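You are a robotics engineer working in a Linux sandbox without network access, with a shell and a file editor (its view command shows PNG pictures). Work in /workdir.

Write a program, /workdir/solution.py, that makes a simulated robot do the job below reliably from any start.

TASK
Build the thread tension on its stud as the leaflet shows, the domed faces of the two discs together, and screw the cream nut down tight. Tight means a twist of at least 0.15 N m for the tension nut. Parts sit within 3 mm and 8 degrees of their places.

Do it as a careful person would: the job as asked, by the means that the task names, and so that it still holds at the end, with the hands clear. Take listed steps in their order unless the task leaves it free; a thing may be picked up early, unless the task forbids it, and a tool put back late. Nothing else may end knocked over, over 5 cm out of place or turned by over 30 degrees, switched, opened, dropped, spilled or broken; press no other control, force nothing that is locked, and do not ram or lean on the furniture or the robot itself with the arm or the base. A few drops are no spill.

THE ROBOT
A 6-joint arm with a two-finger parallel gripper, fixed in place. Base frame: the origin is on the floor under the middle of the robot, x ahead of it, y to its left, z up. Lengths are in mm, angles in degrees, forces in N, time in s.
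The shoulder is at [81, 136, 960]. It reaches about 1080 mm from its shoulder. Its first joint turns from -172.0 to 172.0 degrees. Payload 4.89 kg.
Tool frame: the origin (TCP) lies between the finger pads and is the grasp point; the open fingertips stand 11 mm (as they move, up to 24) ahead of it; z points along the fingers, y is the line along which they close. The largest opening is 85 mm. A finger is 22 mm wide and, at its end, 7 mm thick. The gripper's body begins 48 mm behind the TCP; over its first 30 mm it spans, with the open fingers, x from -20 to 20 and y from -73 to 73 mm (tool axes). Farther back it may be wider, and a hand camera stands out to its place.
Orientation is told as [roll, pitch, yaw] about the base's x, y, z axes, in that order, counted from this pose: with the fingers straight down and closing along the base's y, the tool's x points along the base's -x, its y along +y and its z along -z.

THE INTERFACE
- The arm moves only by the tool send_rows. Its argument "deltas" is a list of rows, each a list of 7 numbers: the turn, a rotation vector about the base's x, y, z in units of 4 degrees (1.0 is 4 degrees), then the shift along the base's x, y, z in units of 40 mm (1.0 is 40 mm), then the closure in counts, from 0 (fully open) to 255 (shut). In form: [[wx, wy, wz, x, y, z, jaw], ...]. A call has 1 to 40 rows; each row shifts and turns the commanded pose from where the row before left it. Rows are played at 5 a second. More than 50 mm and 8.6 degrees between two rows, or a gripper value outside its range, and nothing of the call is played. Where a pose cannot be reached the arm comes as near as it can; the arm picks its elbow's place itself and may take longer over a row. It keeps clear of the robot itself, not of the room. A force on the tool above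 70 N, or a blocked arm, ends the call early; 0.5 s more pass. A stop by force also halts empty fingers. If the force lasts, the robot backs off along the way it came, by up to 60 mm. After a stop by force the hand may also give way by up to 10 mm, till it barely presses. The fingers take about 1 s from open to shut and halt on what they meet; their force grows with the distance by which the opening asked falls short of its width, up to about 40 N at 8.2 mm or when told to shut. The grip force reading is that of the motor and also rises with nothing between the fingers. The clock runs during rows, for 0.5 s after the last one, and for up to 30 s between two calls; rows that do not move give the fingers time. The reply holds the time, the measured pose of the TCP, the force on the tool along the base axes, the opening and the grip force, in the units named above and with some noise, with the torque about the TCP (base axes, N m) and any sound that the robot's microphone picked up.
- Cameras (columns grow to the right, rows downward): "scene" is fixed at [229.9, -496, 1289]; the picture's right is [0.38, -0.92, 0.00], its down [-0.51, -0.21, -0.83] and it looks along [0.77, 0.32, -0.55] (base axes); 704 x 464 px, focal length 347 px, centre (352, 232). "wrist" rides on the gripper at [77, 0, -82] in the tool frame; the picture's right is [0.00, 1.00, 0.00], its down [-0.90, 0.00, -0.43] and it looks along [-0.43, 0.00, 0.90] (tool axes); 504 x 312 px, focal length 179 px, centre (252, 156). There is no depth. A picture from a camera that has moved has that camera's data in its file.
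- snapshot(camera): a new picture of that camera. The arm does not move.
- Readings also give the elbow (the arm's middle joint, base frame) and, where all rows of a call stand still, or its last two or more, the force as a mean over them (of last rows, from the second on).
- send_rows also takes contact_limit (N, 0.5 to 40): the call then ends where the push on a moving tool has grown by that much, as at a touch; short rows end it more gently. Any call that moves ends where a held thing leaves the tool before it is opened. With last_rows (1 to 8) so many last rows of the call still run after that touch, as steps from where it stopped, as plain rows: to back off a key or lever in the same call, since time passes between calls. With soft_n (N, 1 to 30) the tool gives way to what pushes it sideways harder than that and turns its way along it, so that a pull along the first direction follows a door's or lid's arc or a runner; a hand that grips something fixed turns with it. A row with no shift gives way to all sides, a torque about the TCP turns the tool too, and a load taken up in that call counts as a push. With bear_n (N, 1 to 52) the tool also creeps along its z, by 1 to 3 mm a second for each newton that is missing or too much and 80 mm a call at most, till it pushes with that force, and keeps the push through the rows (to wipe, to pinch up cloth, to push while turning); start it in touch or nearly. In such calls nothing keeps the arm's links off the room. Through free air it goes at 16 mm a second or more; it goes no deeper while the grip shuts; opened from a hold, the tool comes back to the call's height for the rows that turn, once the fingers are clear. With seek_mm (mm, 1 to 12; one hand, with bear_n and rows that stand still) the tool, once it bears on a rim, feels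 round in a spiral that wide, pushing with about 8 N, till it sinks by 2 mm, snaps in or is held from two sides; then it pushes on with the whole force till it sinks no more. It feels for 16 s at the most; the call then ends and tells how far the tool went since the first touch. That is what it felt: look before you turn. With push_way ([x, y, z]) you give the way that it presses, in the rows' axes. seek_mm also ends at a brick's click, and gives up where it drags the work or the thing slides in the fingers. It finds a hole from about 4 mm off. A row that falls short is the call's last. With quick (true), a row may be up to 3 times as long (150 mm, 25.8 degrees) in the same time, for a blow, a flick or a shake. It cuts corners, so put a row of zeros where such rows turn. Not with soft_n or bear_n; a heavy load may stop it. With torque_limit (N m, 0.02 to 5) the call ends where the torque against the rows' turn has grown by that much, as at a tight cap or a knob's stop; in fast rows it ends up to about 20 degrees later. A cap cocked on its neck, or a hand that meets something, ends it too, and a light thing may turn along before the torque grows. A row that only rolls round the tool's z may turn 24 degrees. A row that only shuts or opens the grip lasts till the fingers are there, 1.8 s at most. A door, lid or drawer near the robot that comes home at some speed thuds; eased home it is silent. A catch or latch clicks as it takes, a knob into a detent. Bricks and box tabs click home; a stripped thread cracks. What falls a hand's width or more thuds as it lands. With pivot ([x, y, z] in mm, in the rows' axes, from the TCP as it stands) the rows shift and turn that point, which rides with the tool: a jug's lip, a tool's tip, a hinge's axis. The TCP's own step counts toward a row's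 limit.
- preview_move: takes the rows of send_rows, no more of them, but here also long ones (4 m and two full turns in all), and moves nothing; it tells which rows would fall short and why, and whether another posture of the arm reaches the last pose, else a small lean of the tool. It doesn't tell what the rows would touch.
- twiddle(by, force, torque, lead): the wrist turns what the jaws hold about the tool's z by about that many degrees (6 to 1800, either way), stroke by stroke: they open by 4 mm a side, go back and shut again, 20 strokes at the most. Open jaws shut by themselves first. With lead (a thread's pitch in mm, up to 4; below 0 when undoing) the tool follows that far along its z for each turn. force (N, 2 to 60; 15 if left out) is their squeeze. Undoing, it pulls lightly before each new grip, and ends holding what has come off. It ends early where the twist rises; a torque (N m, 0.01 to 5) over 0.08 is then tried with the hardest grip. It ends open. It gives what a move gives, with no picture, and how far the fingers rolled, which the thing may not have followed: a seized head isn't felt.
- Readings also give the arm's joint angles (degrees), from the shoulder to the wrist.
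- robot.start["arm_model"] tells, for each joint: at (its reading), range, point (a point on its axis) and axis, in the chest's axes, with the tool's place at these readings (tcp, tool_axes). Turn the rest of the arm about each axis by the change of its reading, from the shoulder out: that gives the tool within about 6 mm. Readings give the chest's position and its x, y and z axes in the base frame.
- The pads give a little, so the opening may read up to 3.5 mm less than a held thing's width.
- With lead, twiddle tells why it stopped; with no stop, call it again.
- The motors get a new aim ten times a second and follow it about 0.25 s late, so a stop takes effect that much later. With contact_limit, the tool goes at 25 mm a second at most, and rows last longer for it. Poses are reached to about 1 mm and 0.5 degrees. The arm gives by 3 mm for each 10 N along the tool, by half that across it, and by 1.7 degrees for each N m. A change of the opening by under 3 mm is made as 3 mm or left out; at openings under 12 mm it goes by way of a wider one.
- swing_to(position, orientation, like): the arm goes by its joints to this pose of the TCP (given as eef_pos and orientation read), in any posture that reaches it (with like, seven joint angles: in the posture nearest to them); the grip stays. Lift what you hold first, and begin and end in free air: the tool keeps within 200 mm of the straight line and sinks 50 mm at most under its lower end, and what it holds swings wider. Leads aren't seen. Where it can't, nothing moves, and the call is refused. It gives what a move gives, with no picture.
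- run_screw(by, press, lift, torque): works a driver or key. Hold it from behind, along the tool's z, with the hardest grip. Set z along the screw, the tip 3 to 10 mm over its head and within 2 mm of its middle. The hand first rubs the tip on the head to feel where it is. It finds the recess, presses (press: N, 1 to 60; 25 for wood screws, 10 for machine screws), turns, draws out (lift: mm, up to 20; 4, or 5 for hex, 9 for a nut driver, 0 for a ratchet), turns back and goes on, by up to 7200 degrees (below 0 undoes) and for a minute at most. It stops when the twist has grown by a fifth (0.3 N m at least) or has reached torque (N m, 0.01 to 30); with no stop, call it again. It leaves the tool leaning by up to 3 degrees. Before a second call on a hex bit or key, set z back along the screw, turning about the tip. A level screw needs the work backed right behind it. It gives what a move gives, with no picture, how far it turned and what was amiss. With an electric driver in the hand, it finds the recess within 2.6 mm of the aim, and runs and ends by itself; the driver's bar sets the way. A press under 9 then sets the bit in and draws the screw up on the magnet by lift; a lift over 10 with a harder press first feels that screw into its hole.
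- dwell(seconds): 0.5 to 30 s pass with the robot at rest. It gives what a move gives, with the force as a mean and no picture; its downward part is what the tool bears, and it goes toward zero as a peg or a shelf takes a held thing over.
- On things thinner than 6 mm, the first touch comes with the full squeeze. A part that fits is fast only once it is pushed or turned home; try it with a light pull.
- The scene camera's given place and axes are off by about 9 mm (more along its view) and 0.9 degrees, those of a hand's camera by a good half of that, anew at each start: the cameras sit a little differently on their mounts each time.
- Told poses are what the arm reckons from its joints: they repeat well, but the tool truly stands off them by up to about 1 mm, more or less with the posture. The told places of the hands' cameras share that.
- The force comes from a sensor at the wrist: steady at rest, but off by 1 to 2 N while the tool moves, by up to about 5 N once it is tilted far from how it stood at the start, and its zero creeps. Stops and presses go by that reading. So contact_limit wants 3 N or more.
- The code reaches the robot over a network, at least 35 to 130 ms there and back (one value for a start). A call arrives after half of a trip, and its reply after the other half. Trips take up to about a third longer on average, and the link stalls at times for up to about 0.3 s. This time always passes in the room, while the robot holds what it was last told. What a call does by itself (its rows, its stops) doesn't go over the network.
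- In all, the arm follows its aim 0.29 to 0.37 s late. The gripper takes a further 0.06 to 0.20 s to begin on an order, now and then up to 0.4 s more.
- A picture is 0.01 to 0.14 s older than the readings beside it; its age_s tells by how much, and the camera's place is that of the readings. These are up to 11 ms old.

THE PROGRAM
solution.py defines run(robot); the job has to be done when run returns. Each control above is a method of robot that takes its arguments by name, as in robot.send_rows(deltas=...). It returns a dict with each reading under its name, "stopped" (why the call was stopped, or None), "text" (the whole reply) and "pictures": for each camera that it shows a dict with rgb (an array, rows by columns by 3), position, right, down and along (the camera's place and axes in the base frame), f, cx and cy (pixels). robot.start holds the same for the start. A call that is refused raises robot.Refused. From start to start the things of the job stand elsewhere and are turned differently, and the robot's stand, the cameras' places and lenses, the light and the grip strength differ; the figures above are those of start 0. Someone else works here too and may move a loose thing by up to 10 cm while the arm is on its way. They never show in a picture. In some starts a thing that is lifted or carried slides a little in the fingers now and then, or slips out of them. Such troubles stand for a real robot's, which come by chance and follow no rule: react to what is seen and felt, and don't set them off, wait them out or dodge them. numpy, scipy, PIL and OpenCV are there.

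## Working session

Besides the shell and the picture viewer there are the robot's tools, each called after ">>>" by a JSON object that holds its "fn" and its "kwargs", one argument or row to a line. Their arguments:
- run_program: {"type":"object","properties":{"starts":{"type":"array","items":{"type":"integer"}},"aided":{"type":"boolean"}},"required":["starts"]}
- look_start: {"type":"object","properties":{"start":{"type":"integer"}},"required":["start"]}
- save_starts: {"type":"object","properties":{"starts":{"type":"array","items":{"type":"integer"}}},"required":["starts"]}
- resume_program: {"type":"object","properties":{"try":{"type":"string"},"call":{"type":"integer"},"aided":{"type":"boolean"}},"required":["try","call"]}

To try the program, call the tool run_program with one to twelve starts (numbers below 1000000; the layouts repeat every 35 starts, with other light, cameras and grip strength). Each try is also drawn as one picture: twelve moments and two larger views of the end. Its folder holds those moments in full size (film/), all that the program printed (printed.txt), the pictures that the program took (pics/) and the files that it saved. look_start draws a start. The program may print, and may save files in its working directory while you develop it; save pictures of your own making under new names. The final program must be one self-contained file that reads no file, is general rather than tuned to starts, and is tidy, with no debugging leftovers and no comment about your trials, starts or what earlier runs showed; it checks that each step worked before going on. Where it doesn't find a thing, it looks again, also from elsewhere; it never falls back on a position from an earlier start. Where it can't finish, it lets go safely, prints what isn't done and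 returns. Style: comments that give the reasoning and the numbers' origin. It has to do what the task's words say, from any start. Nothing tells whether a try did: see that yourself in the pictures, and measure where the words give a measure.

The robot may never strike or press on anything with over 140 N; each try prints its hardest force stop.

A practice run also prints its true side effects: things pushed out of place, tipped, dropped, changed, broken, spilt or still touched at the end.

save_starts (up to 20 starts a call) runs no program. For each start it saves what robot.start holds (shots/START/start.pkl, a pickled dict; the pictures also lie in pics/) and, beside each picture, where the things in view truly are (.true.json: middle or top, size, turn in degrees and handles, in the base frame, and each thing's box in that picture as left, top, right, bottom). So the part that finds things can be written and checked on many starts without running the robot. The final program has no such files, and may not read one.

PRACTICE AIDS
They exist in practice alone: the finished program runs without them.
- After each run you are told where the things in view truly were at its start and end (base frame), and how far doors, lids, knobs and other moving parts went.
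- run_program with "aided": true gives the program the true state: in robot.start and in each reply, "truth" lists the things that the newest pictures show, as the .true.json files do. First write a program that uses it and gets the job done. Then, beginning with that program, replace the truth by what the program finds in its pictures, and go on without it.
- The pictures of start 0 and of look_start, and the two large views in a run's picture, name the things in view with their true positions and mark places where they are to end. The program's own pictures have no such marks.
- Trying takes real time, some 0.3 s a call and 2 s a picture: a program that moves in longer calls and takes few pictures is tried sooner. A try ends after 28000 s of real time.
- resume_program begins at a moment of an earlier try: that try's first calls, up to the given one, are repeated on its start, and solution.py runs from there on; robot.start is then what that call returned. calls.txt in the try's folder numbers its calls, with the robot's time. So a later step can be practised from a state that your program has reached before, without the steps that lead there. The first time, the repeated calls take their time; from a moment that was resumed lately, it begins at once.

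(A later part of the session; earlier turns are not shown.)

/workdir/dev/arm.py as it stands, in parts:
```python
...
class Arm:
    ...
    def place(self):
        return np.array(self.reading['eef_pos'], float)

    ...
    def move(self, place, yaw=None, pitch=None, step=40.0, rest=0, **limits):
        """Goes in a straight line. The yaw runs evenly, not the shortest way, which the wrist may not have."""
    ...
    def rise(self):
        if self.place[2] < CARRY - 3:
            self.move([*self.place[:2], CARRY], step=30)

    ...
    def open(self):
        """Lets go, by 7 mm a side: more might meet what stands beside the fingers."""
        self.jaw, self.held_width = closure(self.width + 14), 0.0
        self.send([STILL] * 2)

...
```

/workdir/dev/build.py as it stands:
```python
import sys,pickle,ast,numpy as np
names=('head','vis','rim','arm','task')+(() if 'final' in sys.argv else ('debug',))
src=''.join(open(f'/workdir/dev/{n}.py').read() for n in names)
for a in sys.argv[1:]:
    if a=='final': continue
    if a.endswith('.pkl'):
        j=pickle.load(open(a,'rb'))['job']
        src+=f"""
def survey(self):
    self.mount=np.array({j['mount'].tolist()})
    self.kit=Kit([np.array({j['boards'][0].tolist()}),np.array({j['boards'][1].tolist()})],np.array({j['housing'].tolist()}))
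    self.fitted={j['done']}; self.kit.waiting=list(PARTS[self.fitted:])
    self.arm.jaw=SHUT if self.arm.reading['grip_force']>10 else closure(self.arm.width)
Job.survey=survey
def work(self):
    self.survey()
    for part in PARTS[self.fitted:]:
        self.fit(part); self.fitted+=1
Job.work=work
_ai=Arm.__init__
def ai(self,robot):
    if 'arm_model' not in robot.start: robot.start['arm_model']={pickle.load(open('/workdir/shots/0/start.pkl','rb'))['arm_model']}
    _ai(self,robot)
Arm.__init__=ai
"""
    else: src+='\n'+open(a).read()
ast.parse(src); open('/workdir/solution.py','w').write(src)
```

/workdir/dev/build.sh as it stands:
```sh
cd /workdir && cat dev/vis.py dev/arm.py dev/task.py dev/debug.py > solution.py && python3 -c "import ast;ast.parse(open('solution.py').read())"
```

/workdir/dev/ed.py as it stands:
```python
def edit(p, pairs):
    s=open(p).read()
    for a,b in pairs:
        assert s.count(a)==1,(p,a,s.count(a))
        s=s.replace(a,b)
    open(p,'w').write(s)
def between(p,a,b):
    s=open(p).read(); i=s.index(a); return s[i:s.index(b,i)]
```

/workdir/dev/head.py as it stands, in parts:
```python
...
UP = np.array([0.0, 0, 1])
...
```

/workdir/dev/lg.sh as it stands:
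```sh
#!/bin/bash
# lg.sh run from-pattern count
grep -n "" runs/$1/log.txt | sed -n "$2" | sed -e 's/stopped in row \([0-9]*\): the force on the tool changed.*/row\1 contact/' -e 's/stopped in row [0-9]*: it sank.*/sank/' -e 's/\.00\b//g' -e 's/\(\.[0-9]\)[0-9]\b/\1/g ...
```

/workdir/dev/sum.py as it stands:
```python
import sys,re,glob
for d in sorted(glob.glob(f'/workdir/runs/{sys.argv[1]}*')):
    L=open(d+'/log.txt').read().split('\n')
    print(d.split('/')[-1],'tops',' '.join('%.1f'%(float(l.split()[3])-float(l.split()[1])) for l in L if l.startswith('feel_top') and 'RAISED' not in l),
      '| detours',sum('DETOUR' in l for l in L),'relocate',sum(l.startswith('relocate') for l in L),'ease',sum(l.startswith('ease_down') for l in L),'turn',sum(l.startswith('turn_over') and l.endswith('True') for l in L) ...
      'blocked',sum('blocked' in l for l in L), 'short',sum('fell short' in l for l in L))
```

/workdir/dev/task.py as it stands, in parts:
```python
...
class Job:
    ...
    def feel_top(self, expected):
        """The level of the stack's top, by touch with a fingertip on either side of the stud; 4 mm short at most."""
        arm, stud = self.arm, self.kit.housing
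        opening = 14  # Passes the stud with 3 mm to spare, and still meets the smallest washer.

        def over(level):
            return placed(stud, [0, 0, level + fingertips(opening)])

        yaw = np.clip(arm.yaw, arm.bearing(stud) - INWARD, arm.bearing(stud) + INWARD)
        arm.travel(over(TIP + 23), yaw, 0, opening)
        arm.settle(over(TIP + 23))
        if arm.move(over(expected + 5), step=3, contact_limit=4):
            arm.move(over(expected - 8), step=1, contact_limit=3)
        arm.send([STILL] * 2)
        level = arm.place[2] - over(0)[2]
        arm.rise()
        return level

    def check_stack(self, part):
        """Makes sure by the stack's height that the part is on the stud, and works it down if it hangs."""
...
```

>>> {"fn": "run_program", "kwargs": {
  "starts": [105,108,111,114,117,120,123,126,129,132,135,138]
}}

```text
start 105: the program ran to its end; ended at 623 s after 413 calls; force stops 0; side effects: none; picture: runs/034_start105/film.png
truly, at the start (base frame, mm): check spring barrel middle [595.0, -369.0, 770.0], turned -172.0 degrees; felt washer middle [902.0, -480.0, 766.0], turned 173.0 degrees; tension disc middle [604.0, -428.0, 766.0], turned -172.0 degrees; tension disc middle [910.0, -421.0, 766.0], turned 173.0 degrees; release washer middle [651.0, -360.0, 766.0], turned -172.0 degrees; cone spring middle [854.0, -414.0, 772.0], turned 173.0 degrees; stop washer middle [659.0, -420.0, 766.0], turned -172.0 degrees; tension nut middle [847.0, -474.0, 770.0], turned 173.0 degrees
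truly, at the end (base frame, mm): tension disc middle [720.0, -488.0, 789.0], turned -174.0 degrees; tension disc middle [720.0, -488.0, 793.0], turned -173.0 degrees; release washer middle [720.0, -488.0, 797.0], turned -175.0 degrees; cone spring middle [720.0, -488.0, 807.0], turned -165.0 degrees; tension nut middle [720.0, -488.0, 825.0], turned -27.0 degrees; leaflet middle [751.0, -680.0, 873.0], turned 177.0 degrees; peg board middle [627.0, -394.0, 754.0], turned -172.0 degrees; peg board middle [878.0, -447.0, 754.0], turned 173.0 degrees; thumb nut middle [1051.0, -448.0, 770.0], turned 180.0 degrees; ram middle [1077.0, -538.0, 794.0], turned -180.0 degrees; return spring middle [1107.0, -448.0, 789.0], turned 180.0 degrees; yellow lead middle [340.0, -424.0, 743.0]; edge fence middle [1100.0, -623.0, 753.0], turned 180.0 degrees; pivot pin middle [1135.0, -538.0, 769.0], turned 180.0 degrees
All eight parts are on the stud and the nut is tight.

start 108: the program ran to its end; ended at 798 s after 632 calls; force stops 0; side effects: none; picture: runs/034_start108/film.png
truly, at the start (base frame, mm): check spring barrel middle [509.0, -411.0, 770.0], turned -152.0 degrees; felt washer middle [948.0, -448.0, 766.0], turned -154.0 degrees; tension disc middle [537.0, -463.0, 766.0], turned -152.0 degrees; tension disc middle [922.0, -394.0, 766.0], turned -154.0 degrees; release washer middle [558.0, -384.0, 766.0], turned -152.0 degrees; cone spring middle [872.0, -419.0, 772.0], turned -154.0 degrees; stop washer middle [587.0, -437.0, 766.0], turned -152.0 degrees; tension nut middle [898.0, -473.0, 770.0], turned -154.0 degrees; peg board middle [548.0, -424.0, 754.0], turned -152.0 degrees
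truly, at the end (base frame, mm): felt washer middle [720.0, -488.0, 785.0], turned -172.0 degrees; tension disc middle [720.0, -488.0, 789.0], turned -132.0 degrees; tension disc middle [720.0, -488.0, 793.0], turned -138.0 degrees; release washer middle [720.0, -488.0, 797.0], turned -138.0 degrees; cone spring middle [642.0, -436.0, 748.0], turned -166.0 degrees; stop washer middle [720.0, -488.0, 801.0], turned -139.0 degrees; tension nut middle [898.0, -473.0, 770.0], turned -154.0 degrees; leaflet middle [643.0, -694.0, 873.0], turned -180.0 degrees; peg board middle [548.0, -424.0, 754.0], turned -152.0 degrees; peg board middle [910.0, -433.0, 754.0], turned -154.0 degrees; thumb nut middle [1051.0, -448.0, 770.0], turned 180.0 degrees; ram middle [1077.0, -538.0, 794.0], turned -180.0 degrees; return spring middle [1107.0, -448.0, 789.0], turned 180.0 degrees; yellow lead middle [340.0, -424.0, 743.0]; edge fence middle [1100.0, -623.0, 753.0], turned 180.0 degrees; pivot pin middle [1135.0, -538.0, 769.0], turned 180.0 degrees
The stop washer: it is not on the stud.
The stop washer: it is not on the stud.
The stop washer: it is not on the stud.
The stop washer: it is not on the stud.
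The stop washer: it is not on the stud.
The stop washer: it is not on the stud.
The stop washer: it is not on the stud.
The stop washer: it is not on the stud.
Stopped: the stop washer could not be fitted in 8 tries. Not fitted: stop washer, tension nut.

start 111: the program ran to its end; ended at 599 s after 430 calls; force stops 0; side effects: none; picture: runs/034_start111/film.png
truly, at the start (base frame, mm): check spring barrel middle [381.0, 496.0, 770.0], turned -86.0 degrees; felt washer middle [417.0, 914.0, 766.0], turned -109.0 degrees; tension disc middle [441.0, 501.0, 766.0], turned -86.0 degrees; tension disc middle [361.0, 933.0, 766.0], turned -109.0 degrees; release washer middle [377.0, 552.0, 766.0], turned -86.0 degrees; cone spring middle [343.0, 880.0, 772.0], turned -109.0 degrees; stop washer middle [437.0, 557.0, 766.0], turned -86.0 degrees; tension nut middle [400.0, 861.0, 770.0], turned -109.0 degrees; yellow lead middle [374.0, 340.0, 743.0]; peg board middle [409.0, 527.0, 754.0], turned -86.0 degrees; yellow plug middle [507.0, 395.0, 748.0], turned -90.0 degrees; yellow plug middle [507.0, 285.0, 748.0], turned -90.0 degrees; blue plug middle [499.0, 235.0, 747.0], turned -90.0 degrees
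truly, at the end (base frame, mm): tension disc middle [438.0, 720.0, 793.0], turned -110.0 degrees; cone spring middle [438.0, 720.0, 807.0], turned -112.0 degrees; tension nut middle [438.0, 720.0, 825.0], turned 52.0 degrees; leaflet middle [631.0, 661.0, 873.0], turned -93.0 degrees; peg board middle [380.0, 897.0, 754.0], turned -109.0 degrees; peg board middle [409.0, 527.0, 754.0], turned -86.0 degrees; thumb nut middle [398.0, 1051.0, 770.0], turned -90.0 degrees; yellow plug middle [507.0, 395.0, 748.0], turned -90.0 degrees; ram middle [488.0, 1077.0, 794.0], turned -90.0 degrees; return spring middle [398.0, 1107.0, 789.0], turned -90.0 degrees; yellow lead middle [374.0, 340.0, 743.0]; edge fence middle [573.0, 1100.0, 753.0], turned -90.0 degrees; pivot pin middle [488.0, 1135.0, 769.0], turned -90.0 degrees
All eight parts are on the stud and the nut is tight.

start 114: the program ran to its end; ended at 596 s after 408 calls; force stops 0; side effects: none; picture: runs/034_start114/film.png
truly, at the start (base frame, mm): check spring barrel middle [537.0, -307.0, 770.0], turned 169.0 degrees; felt washer middle [914.0, -428.0, 766.0], turned -178.0 degrees; tension disc middle [525.0, -365.0, 766.0], turned 169.0 degrees; tension disc middle [912.0, -368.0, 766.0], turned -178.0 degrees; cone spring middle [856.0, -371.0, 772.0], turned -178.0 degrees; stop washer middle [580.0, -376.0, 766.0], turned 169.0 degrees; tension nut middle [859.0, -431.0, 770.0], turned -178.0 degrees; yellow plug middle [395.0, -507.0, 748.0], turned 180.0 degrees; yellow plug middle [285.0, -507.0, 748.0], turned -180.0 degrees; blue plug middle [235.0, -499.0, 747.0], turned 180.0 degrees; yellow lead middle [340.0, -374.0, 743.0]; peg board middle [559.0, -341.0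, 754.0], turned 169.0 degrees; leaflet middle [720.0, -622.0, 873.0], turned -179.0 degrees
truly, at the end (base frame, mm): tension disc middle [720.0, -438.0, 793.0], turned -173.0 degrees; cone spring middle [720.0, -438.0, 807.0], turned 176.0 degrees; tension nut middle [720.0, -438.0, 825.0], turned -4.0 degrees; leaflet middle [720.0, -622.0, 873.0], turned -179.0 degrees; peg board middle [885.0, -400.0, 754.0], turned -178.0 degrees; peg board middle [559.0, -341.0, 754.0], turned 169.0 degrees; thumb nut middle [1051.0, -398.0, 770.0], turned 180.0 degrees; yellow plug middle [395.0, -507.0, 748.0], turned 180.0 degrees; ram middle [1077.0, -488.0, 794.0], turned -180.0 degrees; return spring middle [1107.0, -398.0, 789.0], turned 180.0 degrees; yellow lead middle [340.0, -374.0, 743.0]; edge fence middle [1100.0, -573.0, 753.0], turned 180.0 degrees; pivot pin middle [1135.0, -488.0, 769.0], turned 180.0 degrees
All eight parts are on the stud and the nut is tight.

start 117: the program ran to its end; ended at 600 s after 417 calls; force stops 0; side effects: none; picture: runs/034_start117/film.png
truly, at the start (base frame, mm): check spring barrel middle [263.0, 557.0, 770.0], turned -105.0 degrees; felt washer middle [405.0, 870.0, 766.0], turned -84.0 degrees; tension disc middle [321.0, 542.0, 766.0], turned -105.0 degrees; tension disc middle [346.0, 864.0, 766.0], turned -84.0 degrees; release washer middle [277.0, 611.0, 766.0], turned -105.0 degrees; cone spring middle [351.0, 808.0, 772.0], turned -84.0 degrees; stop washer middle [335.0, 596.0, 766.0], turned -105.0 degrees; tension nut middle [411.0, 814.0, 770.0], turned -84.0 degrees; peg board middle [299.0, 577.0, 754.0], turned -105.0 degrees; yellow lead middle [324.0, 340.0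, 743.0]; yellow plug middle [457.0, 395.0, 748.0], turned -90.0 degrees; yellow plug middle [457.0, 285.0, 748.0], turned -90.0 degrees; blue plug middle [449.0, 235.0, 747.0], turned -90.0 degrees; leaflet middle [583.0, 690.0, 873.0], turned -85.0 degrees
truly, at the end (base frame, mm): tension disc middle [388.0, 720.0, 793.0], turned -35.0 degrees; release washer middle [388.0, 720.0, 797.0], turned -107.0 degrees; cone spring middle [388.0, 720.0, 807.0], turned -74.0 degrees; tension nut middle [388.0, 720.0, 825.0], turned 87.0 degrees; leaflet middle [583.0, 690.0, 873.0], turned -85.0 degrees; peg board middle [378.0, 839.0, 754.0], turned -84.0 degrees; peg board middle [299.0, 577.0, 754.0], turned -105.0 degrees; thumb nut middle [348.0, 1051.0, 770.0], turned -90.0 degrees; yellow plug middle [457.0, 395.0, 748.0], turned -90.0 degrees; ram middle [438.0, 1077.0, 794.0], turned -90.0 degrees; return spring middle [348.0, 1107.0, 789.0], turned -90.0 degrees; yellow lead middle [324.0, 340.0, 743.0]; edge fence middle [523.0, 1100.0, 753.0], turned -90.0 degrees; pivot pin middle [438.0, 1135.0, 769.0], turned -90.0 degrees
All eight parts are on the stud and the nut is tight.

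start 120: the program ran to its end; ended at 622 s after 421 calls; force stops 0; side effects: none; picture: runs/034_start120/film.png
truly, at the start (base frame, mm): check spring barrel middle [611.0, -313.0, 770.0], turned 146.0 degrees; felt washer middle [892.0, -381.0, 766.0], turned -153.0 degrees; tension disc middle [578.0, -363.0, 766.0], turned 146.0 degrees; tension disc middle [865.0, -328.0, 766.0], turned -153.0 degrees; release washer middle [658.0, -344.0, 766.0], turned 146.0 degrees; cone spring middle [815.0, -353.0, 772.0], turned -153.0 degrees; stop washer middle [624.0, -394.0, 766.0], turned 146.0 degrees; tension nut middle [842.0, -406.0, 770.0], turned -153.0 degrees; yellow lead middle [340.0, -374.0, 743.0]; peg board middle [618.0, -353.0, 754.0], turned 146.0 degrees; yellow plug middle [395.0, -507.0, 748.0], turned 180.0 degrees
truly, at the end (base frame, mm): check spring barrel middle [720.0, -438.0, 777.0], turned 154.0 degrees; tension disc middle [720.0, -438.0, 789.0], turned 152.0 degrees; tension disc middle [720.0, -438.0, 793.0], turned -136.0 degrees; release washer middle [720.0, -438.0, 797.0], turned 152.0 degrees; cone spring middle [720.0, -438.0, 807.0], turned -171.0 degrees; tension nut middle [720.0, -438.0, 825.0], turned -22.0 degrees; leaflet middle [686.0, -643.0, 873.0], turned 180.0 degrees; peg board middle [618.0, -353.0, 754.0], turned 146.0 degrees; peg board middle [853.0, -367.0, 754.0], turned -153.0 degrees; thumb nut middle [1051.0, -398.0, 770.0], turned 180.0 degrees; ram middle [1077.0, -488.0, 794.0], turned -180.0 degrees; return spring middle [1107.0, -398.0, 789.0], turned 180.0 degrees; edge fence middle [1100.0, -573.0, 753.0], turned 180.0 degrees
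All eight parts are on the stud and the nut is tight.

start 123: the program ran to its end; ended at 599 s after 405 calls; force stops 0; side effects: none; picture: runs/034_start123/film.png
truly, at the start (base frame, mm): check spring barrel middle [480.0, -437.0, 770.0], turned 176.0 degrees; felt washer middle [865.0, -488.0, 766.0], turned 172.0 degrees; tension disc middle [476.0, -496.0, 766.0], turned 176.0 degrees; tension disc middle [873.0, -428.0, 766.0], turned 172.0 degrees; release washer middle [536.0, -440.0, 766.0], turned 176.0 degrees; cone spring middle [818.0, -420.0, 772.0], turned 172.0 degrees; stop washer middle [532.0, -500.0, 766.0], turned 176.0 degrees; tension nut middle [809.0, -480.0, 770.0], turned 172.0 degrees; peg board middle [506.0, -468.0, 754.0], turned 176.0 degrees; yellow lead middle [290.0, -424.0, 743.0]; yellow plug middle [345.0, -557.0, 748.0], turned 180.0 degrees
truly, at the end (base frame, mm): tension disc middle [670.0, -488.0, 789.0], turned -177.0 degrees; tension disc middle [670.0, -488.0, 793.0], turned -177.0 degrees; cone spring middle [670.0, -488.0, 807.0], turned -177.0 degrees; tension nut middle [670.0, -488.0, 825.0], turned -16.0 degrees; leaflet middle [635.0, -664.0, 873.0], turned 179.0 degrees; peg board middle [506.0, -468.0, 754.0], turned 176.0 degrees; peg board middle [841.0, -454.0, 754.0], turned 172.0 degrees; thumb nut middle [1001.0, -448.0, 770.0], turned 180.0 degrees; yellow plug middle [345.0, -557.0, 748.0], turned 180.0 degrees; ram middle [1027.0, -538.0, 794.0], turned -180.0 degrees; return spring middle [1057.0, -448.0, 789.0], turned 180.0 degrees; yellow lead middle [290.0, -424.0, 743.0]; edge fence middle [1050.0, -623.0, 753.0], turned 180.0 degrees; pivot pin middle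 [1085.0, -538.0, 769.0], turned 180.0 degrees
All eight parts are on the stud and the nut is tight.

start 126: the program ran to its end; ended at 584 s after 406 calls; force stops 0; side effects: none; picture: runs/034_start126/film.png
truly, at the start (base frame, mm): check spring barrel middle [345.0, 805.0, 770.0], turned 81.0 degrees; felt washer middle [14.0, 592.0, 766.0], turned 38.0 degrees; tension disc middle [286.0, 814.0, 766.0], turned 81.0 degrees; tension disc middle [51.0, 545.0, 766.0], turned 38.0 degrees; release washer middle [336.0, 749.0, 766.0], turned 81.0 degrees; cone spring middle [95.0, 580.0, 772.0], turned 38.0 degrees; stop washer middle [277.0, 759.0, 766.0], turned 81.0 degrees; tension nut middle [58.0, 627.0, 770.0], turned 38.0 degrees; ram middle [-117.0, 503.0, 794.0], turned 45.0 degrees; pivot pin middle [-158.0, 462.0, 769.0], turned 45.0 degrees; lower die middle [-199.0, 421.0, 775.0], turned 45.0 degrees; edge fence middle [-193.0, 547.0, 753.0], turned 45.0 degrees; pin rack middle [-158.0, 462.0, 758.0], turned 45.0 degrees; return spring middle [-74.0, 418.0, 789.0], turned 45.0 degrees; return spring middle [-154.0, 339.0, 789.0], turned 45.0 degrees; thumb nut middle [-114.0, 378.0, 770.0], turned 45.0 degrees
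truly, at the end (base frame, mm): tension disc middle [171.0, 720.0, 793.0], turned 51.0 degrees; cone spring middle [171.0, 720.0, 807.0], turned 52.0 degrees; tension nut middle [171.0, 720.0, 825.0], turned -160.0 degrees; leaflet middle [30.0, 852.0, 873.0], turned 50.0 degrees; peg board middle [311.0, 782.0, 754.0], turned 81.0 degrees; peg board middle [55.0, 586.0, 754.0], turned 38.0 degrees; yellow plug middle [352.0, 998.0, 748.0], turned 45.0 degrees; return spring middle [-74.0, 418.0, 789.0], turned 45.0 degrees; yellow lead middle [485.0, 944.0, 743.0]
All eight parts are on the stud and the nut is tight.

start 129: the program ran to its end; ended at 762 s after 671 calls; force stops 0; side effects: tension spring on the floor; picture: runs/034_start129/film.png
truly, at the start (base frame, mm): check spring barrel middle [546.0, -322.0, 770.0], turned -179.0 degrees; tension disc middle [548.0, -382.0, 766.0], turned -179.0 degrees; tension disc middle [922.0, -350.0, 766.0], turned 151.0 degrees; release washer middle [602.0, -321.0, 766.0], turned -179.0 degrees; stop washer middle [604.0, -381.0, 766.0], turned -179.0 degrees; peg board middle [575.0, -352.0, 754.0], turned -179.0 degrees
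truly, at the end (base frame, mm): felt washer middle [720.0, -438.0, 785.0], turned 153.0 degrees; tension disc middle [720.0, -438.0, 789.0], turned -171.0 degrees; tension disc middle [720.0, -438.0, 793.0], turned 153.0 degrees; release washer middle [720.0, -438.0, 797.0], turned -160.0 degrees; stop washer middle [720.0, -438.0, 801.0], turned -171.0 degrees; tension nut middle [844.0, -376.0, 770.0], turned 151.0 degrees; leaflet middle [719.0, -636.0, 873.0], turned -179.0 degrees; peg board middle [575.0, -352.0, 754.0], turned -179.0 degrees; peg board middle [883.0, -363.0, 754.0], turned 151.0 degrees; ram middle [1077.0, -488.0, 794.0], turned -180.0 degrees; return spring middle [1107.0, -398.0, 789.0], turned 180.0 degrees; edge fence middle [1100.0, -573.0, 753.0], turned 180.0 degrees; pin rack middle [1135.0, -488.0, 758.0], turned -180.0 degrees; peg board middle [1135.0, -398.0, 754.0], turned -180.0 degrees
The stop washer: it is not on the stud.
The stop washer: it is not on the stud.
The stop washer: it is not on the stud.
The stop washer: it is not on the stud.
The stop washer: it is not on the stud.
The stop washer: it is not on the stud.
The stop washer: it is not on the stud.
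The stop washer: it is not on the stud.
Stopped: the stop washer could not be fitted in 8 tries. Not fitted: stop washer, tension nut.

start 132: the program ran to its end; ended at 728 s after 649 calls; force stops 0; side effects: none; picture: runs/034_start132/film.png
truly, at the start (base frame, mm): felt washer middle [821.0, -458.0, 766.0], turned 171.0 degrees; tension disc middle [830.0, -399.0, 766.0], turned 171.0 degrees; release washer middle [506.0, -438.0, 766.0], turned 173.0 degrees; cone spring middle [774.0, -390.0, 772.0], turned 171.0 degrees; tension nut middle [765.0, -449.0, 770.0], turned 171.0 degrees
truly, at the end (base frame, mm): tension disc middle [620.0, -488.0, 789.0], turned -179.0 degrees; tension disc middle [620.0, -488.0, 793.0], turned -143.0 degrees; release washer middle [620.0, -488.0, 797.0], turned -179.0 degrees; stop washer middle [620.0, -488.0, 801.0], turned -178.0 degrees; tension nut middle [765.0, -449.0, 770.0], turned 171.0 degrees; peg board middle [475.0, -464.0, 754.0], turned 172.0 degrees; leaflet middle [541.0, -695.0, 873.0], turned 178.0 degrees; peg board middle [798.0, -424.0, 754.0], turned 171.0 degrees; thumb nut middle [951.0, -448.0, 770.0], turned 180.0 degrees; ram middle [977.0, -538.0, 794.0], turned -180.0 degrees; return spring middle [1007.0, -448.0, 789.0], turned 180.0 degrees; yellow lead middle [240.0, -424.0, 743.0]; edge fence middle [1000.0, -623.0, 753.0], turned 180.0 degrees; pin rack middle [1035.0, -538.0, 758.0], turned -180.0 degrees; peg board middle [1035.0, -448.0, 754.0], turned -180.0 degrees
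The stop washer: it is not on the stud.
The stop washer: it is not on the stud.
The stop washer: it is not on the stud.
The stop washer: it is not on the stud.
The stop washer: it is not on the stud.
The stop washer: it is not on the stud.
The stop washer: it is not on the stud.
The stop washer: it is not on the stud.
Stopped: the stop washer could not be fitted in 8 tries. Not fitted: stop washer, tension nut.

start 135: the program ran to its end; ended at 813 s after 661 calls; force stops 0; side effects: none; picture: runs/034_start135/film.png
truly, at the start (base frame, mm): check spring barrel middle [547.0, -314.0, 770.0], turned -175.0 degrees; felt washer middle [897.0, -419.0, 766.0], turned 173.0 degrees; tension disc middle [553.0, -374.0, 766.0], turned -175.0 degrees; tension disc middle [904.0, -360.0, 766.0], turned 173.0 degrees; release washer middle [603.0, -309.0, 766.0], turned -175.0 degrees; cone spring middle [849.0, -353.0, 772.0], turned 173.0 degrees; stop washer middle [608.0, -369.0, 766.0], turned -175.0 degrees; tension nut middle [841.0, -412.0, 770.0], turned 173.0 degrees; yellow lead middle [340.0, -374.0, 743.0]; peg board middle [578.0, -342.0, 754.0], turned -175.0 degrees; yellow plug middle [395.0, -507.0, 748.0], turned 180.0 degrees; yellow plug middle [285.0, -507.0, 748.0], turned -180.0 degrees; blue plug middle [235.0, -499.0, 747.0], turned 180.0 degrees
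truly, at the end (base frame, mm): felt washer middle [720.0, -438.0, 785.0], turned -171.0 degrees; tension disc middle [720.0, -438.0, 789.0], turned -171.0 degrees; tension disc middle [720.0, -438.0, 793.0], turned 153.0 degrees; release washer middle [720.0, -438.0, 797.0], turned -172.0 degrees; cone spring middle [614.0, -385.0, 762.0], turned -138.0 degrees; stop washer middle [720.0, -438.0, 801.0], turned -171.0 degrees; tension nut middle [841.0, -412.0, 770.0], turned 173.0 degrees; leaflet middle [648.0, -625.0, 873.0], turned -176.0 degrees; peg board middle [873.0, -386.0, 754.0], turned 173.0 degrees; peg board middle [578.0, -341.0, 754.0], turned -175.0 degrees; thumb nut middle [1051.0, -398.0, 770.0], turned 180.0 degrees; yellow plug middle [395.0, -507.0, 748.0], turned 180.0 degrees; ram middle [1077.0, -488.0, 794.0], turned -180.0 degrees; return spring middle [1107.0, -398.0, 789.0], turned 180.0 degrees; yellow lead middle [340.0, -374.0, 743.0]; edge fence middle [1100.0, -573.0, 753.0], turned 180.0 degrees
The stop washer: it is not on the stud.
The stop washer: it is not on the stud.
The stop washer: it is not on the stud.
The stop washer: it is not on the stud.
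The stop washer: it is not on the stud.
The stop washer: it is not on the stud.
The stop washer: it is not on the stud.
The stop washer: it is not on the stud.
Stopped: the stop washer could not be fitted in 8 tries. Not fitted: stop washer, tension nut.

start 138: the program ran to its end; ended at 599 s after 436 calls; force stops 0; side effects: none; picture: runs/034_start138/film.png
truly, at the start (base frame, mm): tension disc middle [371.0, 569.0, 766.0], turned -99.0 degrees; stop washer middle [379.0, 624.0, 766.0], turned -99.0 degrees; yellow plug middle [457.0, 285.0, 748.0], turned -90.0 degrees; blue plug middle [449.0, 235.0, 747.0], turned -90.0 degrees; yellow plug middle [457.0, 395.0, 748.0], turned -90.0 degrees; yellow lead middle [324.0, 340.0, 743.0]; peg board middle [345.0, 601.0, 754.0], turned -99.0 degrees
truly, at the end (base frame, mm): tension disc middle [388.0, 720.0, 789.0], turned -73.0 degrees; tension disc middle [388.0, 720.0, 793.0], turned -36.0 degrees; release washer middle [388.0, 720.0, 797.0], turned -108.0 degrees; cone spring middle [388.0, 720.0, 807.0], turned -72.0 degrees; tension nut middle [388.0, 720.0, 825.0], turned 98.0 degrees; peg board middle [345.0, 601.0, 754.0], turned -99.0 degrees; leaflet middle [575.0, 819.0, 873.0], turned -93.0 degrees; peg board middle [330.0, 855.0, 754.0], turned -70.0 degrees; yellow plug middle [457.0, 395.0, 748.0], turned -90.0 degrees; ram middle [438.0, 1077.0, 794.0], turned -90.0 degrees; yellow lead middle [324.0, 340.0, 743.0]; edge fence middle [523.0, 1100.0, 753.0], turned -90.0 degrees; pivot pin middle [438.0, 1135.0, 769.0], turned -90.0 degrees
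All eight parts are on the stud and the nut is tight.
```

```bash
cd /workdir; python3 dev/sum.py 034; for s in 108 129; do echo == $s; n=$(grep -n "take cone_spring" runs/034_start$s/log.txt | head -1 | cut -d: -f1); dev/lg.sh 034_start$s "$((n-3)),$((n+22))p" 200; done
```

```text
034_start105 tops 0.5 1.2 0.9 0.8 0.7 -6.8 0.8 0.6 0.8 | detours 0 relocate 0 ease 0 turn 0 blocked 0 short 0
034_start108 tops -0.0 -0.0 0.1 -0.1 -0.3 -6.6 -8.0 -7.4 -8.6 -8.4 -8.3 -7.3 -7.9 -8.7 | detours 0 relocate 7 ease 0 turn 0 blocked 0 short 0
034_start111 tops 0.7 0.7 0.7 0.8 0.4 -7.0 0.9 0.2 0.8 | detours 0 relocate 0 ease 0 turn 0 blocked 0 short 0
034_start114 tops 0.7 0.7 1.2 0.8 0.6 -6.5 0.7 0.7 0.9 | detours 0 relocate 0 ease 0 turn 0 blocked 0 short 0
034_start117 tops 0.1 0.1 0.5 0.3 0.3 -7.0 0.1 0.2 0.5 | detours 0 relocate 0 ease 0 turn 0 blocked 0 short 0
034_start120 tops 0.4 0.6 0.6 0.6 0.2 -6.3 0.5 0.2 0.6 | detours 0 relocate 0 ease 0 turn 0 blocked 0 short 0
034_start123 tops 0.3 0.2 0.4 0.4 0.1 -7.2 0.5 -0.0 0.4 | detours 0 relocate 0 ease 0 turn 0 blocked 0 short 0
034_start126 tops 0.2 0.2 0.3 0.3 0.2 -6.3 0.2 -0.1 0.5 | detours 0 relocate 0 ease 0 turn 0 blocked 0 short 0
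034_start129 tops 0.6 0.3 0.7 0.3 0.3 -6.5 -7.4 -6.9 -8.5 -7.6 -6.8 -8.5 -8.2 -7.3 | detours 0 relocate 7 ease 0 turn 0 blocked 0 short 0
034_start132 tops 1.2 1.1 1.4 1.5 1.1 -6.0 -6.7 -7.5 -7.8 -8.4 -8.4 -7.8 -8.2 -7.8 | detours 0 relocate 7 ease 0 turn 0 blocked 0 short 0
034_start135 tops 0.5 0.8 1.0 0.8 0.8 -6.2 -8.0 -8.1 -7.8 -7.9 -8.3 -6.9 -7.8 -7.9 | detours 0 relocate 7 ease 0 turn 0 blocked 0 short 0
034_start138 tops 1.0 1.1 1.3 1.3 0.9 -5.6 1.2 0.9 1.2 | detours 0 relocate 0 ease 0 turn 0 blocked 0 short 0
== 108
70:  > shut 307.9 (869.2, -418, 781.2) (0, 29.7, 134.5) F (1.0, -0.3, 0.1) w 18.5 22.8  
71:grip [ 871.0 -419.9 772. ] (2.9, [ 869.3 -418.2 781.0], 134.2, 30) False -> True
73:choose -> (0, [ 718.4 -486.1 843.1], 113.4, 30)
74:  > STOP 319.3 (715.7, -487.8, 842.8) (-0.2, 30.1, 113.4) F (0.5, -0.8, 0.7) w 18.5 22.4 row18 contact
75:  > seek 330.5 (718.4, -486.2, 823.7) (0.2, 29.8, 113) F (0.1, -0.5, 1.4) w 18.5 22.9 sank
76:feel_down cone_spring 86 756.8 -> (66.9, True)
77:  > STOP 348 (719.3, -488.5, 832.1) (0, -0.1, 112.9) F (0.5, -0.2, 0.3) w 14.4 1.4 row13 contact
78:feel_top 75 -> 68.3
79:check_stack cone_spring -> None
81:choose -> (2.4, [ 585.6 -434.9 781.1 ], 100.4, 30)
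83:  > shut 360.8 (585.9, -434.9, 781.1) (0.2, 30, 100.2) F (-0.1, -0.0, 0.2) w 16.8 22.8  
84:grip [ 586.4 -437.3 766. ] (2.4, [ 586.0 -435.0 781.1 ], 100.4, 30) False -> True
86:choose -> (0, [ 718.3 -486.4 843.1 ], 113.4, 30)
87:  > STOP 371.9 (715.1, -487.9, 843.2) (-0.2, 30.1, 113.4) F (0.3, -0.8, 0.8) w 16.8 23 row18 contact
88:  > seek 384.1 (718.5, -487.4, 824.7) (-0.6, 29.7, 113.2) F (0.4, -0.5, 1.7) w 16.8 22.8 sank
89:feel_down stop_washer 86 757.2 -> (67.5, True)
90:feel_top 79 -> 70.9
91:check_stack RAISED Mishap('it is not on the stud')
92:choose -> (2.4, [ 585.6 -434.9 781.1 ], 100.4, 30)
== 129
69:  > shut 289.5 (871.6, -321.6, 780.9) (0.1, 30.1, 115.3) F (1.8, 0.9, 1.3) w 18.3 33.2  
70:grip [ 872.7 -324.0 772. ] (3.2, [ 871.7 -321.9 781.0], 115.1, 30) False -> True
72:choose -> (0, [ 718.7 -436.4 842.9 ], 116.3, 30)
73:  > STOP 299.9 (716.1, -438.4, 842.9) (0, 29.7, 116.8) F (1.9, 0.8, 1.4) w 18.3 33.5 row17 contact
74:  > seek 315.5 (719, -436.1, 825) (0.4, 29.9, 116.6) F (1.4, 0.6, 3.2) w 18.3 33.4 sank
75:feel_down cone_spring 86 756.9 -> (68.1, True)
76:  > STOP 328.9 (719.7, -438.6, 832.3) (-0.1, 0.2, 116.4) F (0.2, 0.5, 0.5) w 14.9 0.8 row14 contact
77:feel_top 75 -> 68.4
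78:check_stack cone_spring -> None
80:choose -> (1.3, [ 602.7 -379.8 781.1 ], 109.3, 30)
82:  > shut 342.4 (602.6, -379.3, 781.1) (0.1, 30, 109.7) F (1.9, 1, 1.3) w 16.7 34  
83:grip [ 603.4 -381.8 766. ] (1.3, [ 602.6 -379.5 781.1 ], 109.3, 30) False -> True
85:choose -> (0, [ 718.8 -436.4 843.1 ], 116.3, 30)
86:  > STOP 352.7 (715.5, -438.2, 843.3) (0, 29.9, 116.2) F (1.8, 1.6, 1.8) w 16.7 33.7 row18 contact
87:  > seek 367.5 (719.3, -436.3, 825.6) (0.2, 29.9, 116.2) F (1.7, 1.4, 3.0) w 16.7 33.6 sank
88:feel_down stop_washer 86 757.3 -> (68.3, True)
89:feel_top 79 -> 71.5
90:check_stack RAISED Mishap('it is not on the stud')
91:choose -> (1.3, [ 602.7 -379.8 781.1 ], 109.3, 30)
```

View /workdir/runs/034_start108/film.png

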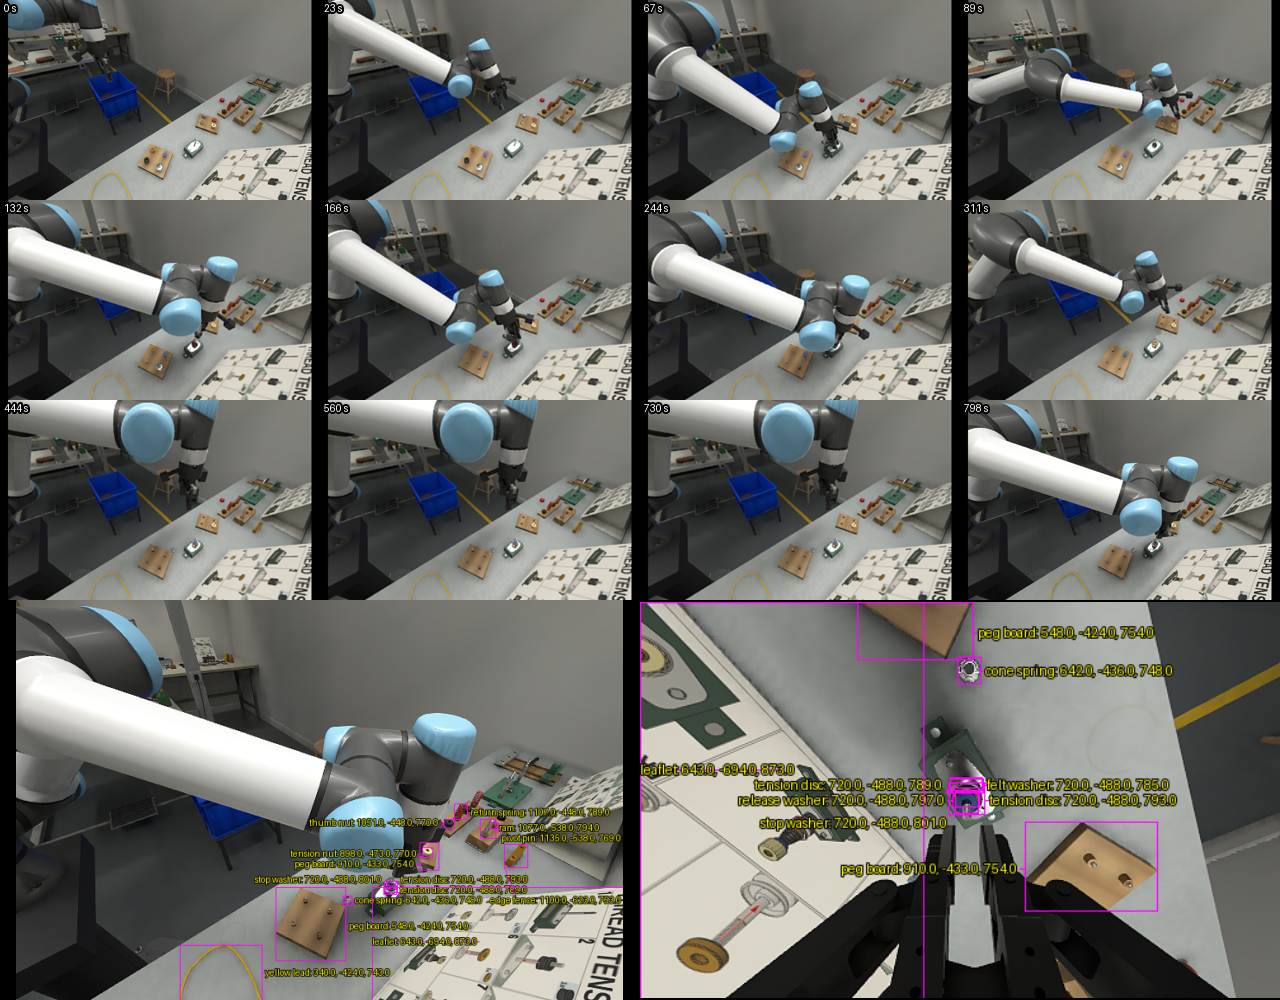

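```bash
cd /workdir && python3 - <<'E'
import sys; sys.path.insert(0,'dev')
from ed import *
edit('dev/task.py', [
("""        level = arm.place[2] - over(0)[2]
        arm.rise()
""","""        level = arm.place[2] - over(0)[2]
        arm.move(arm.place + 2 * UP)
        arm.open()  # The spring's cone wedges between the fingers, and would come up with them.
        arm.rise()
"""),
])
E
python3 dev/build.py
```

```text
(no output)
```

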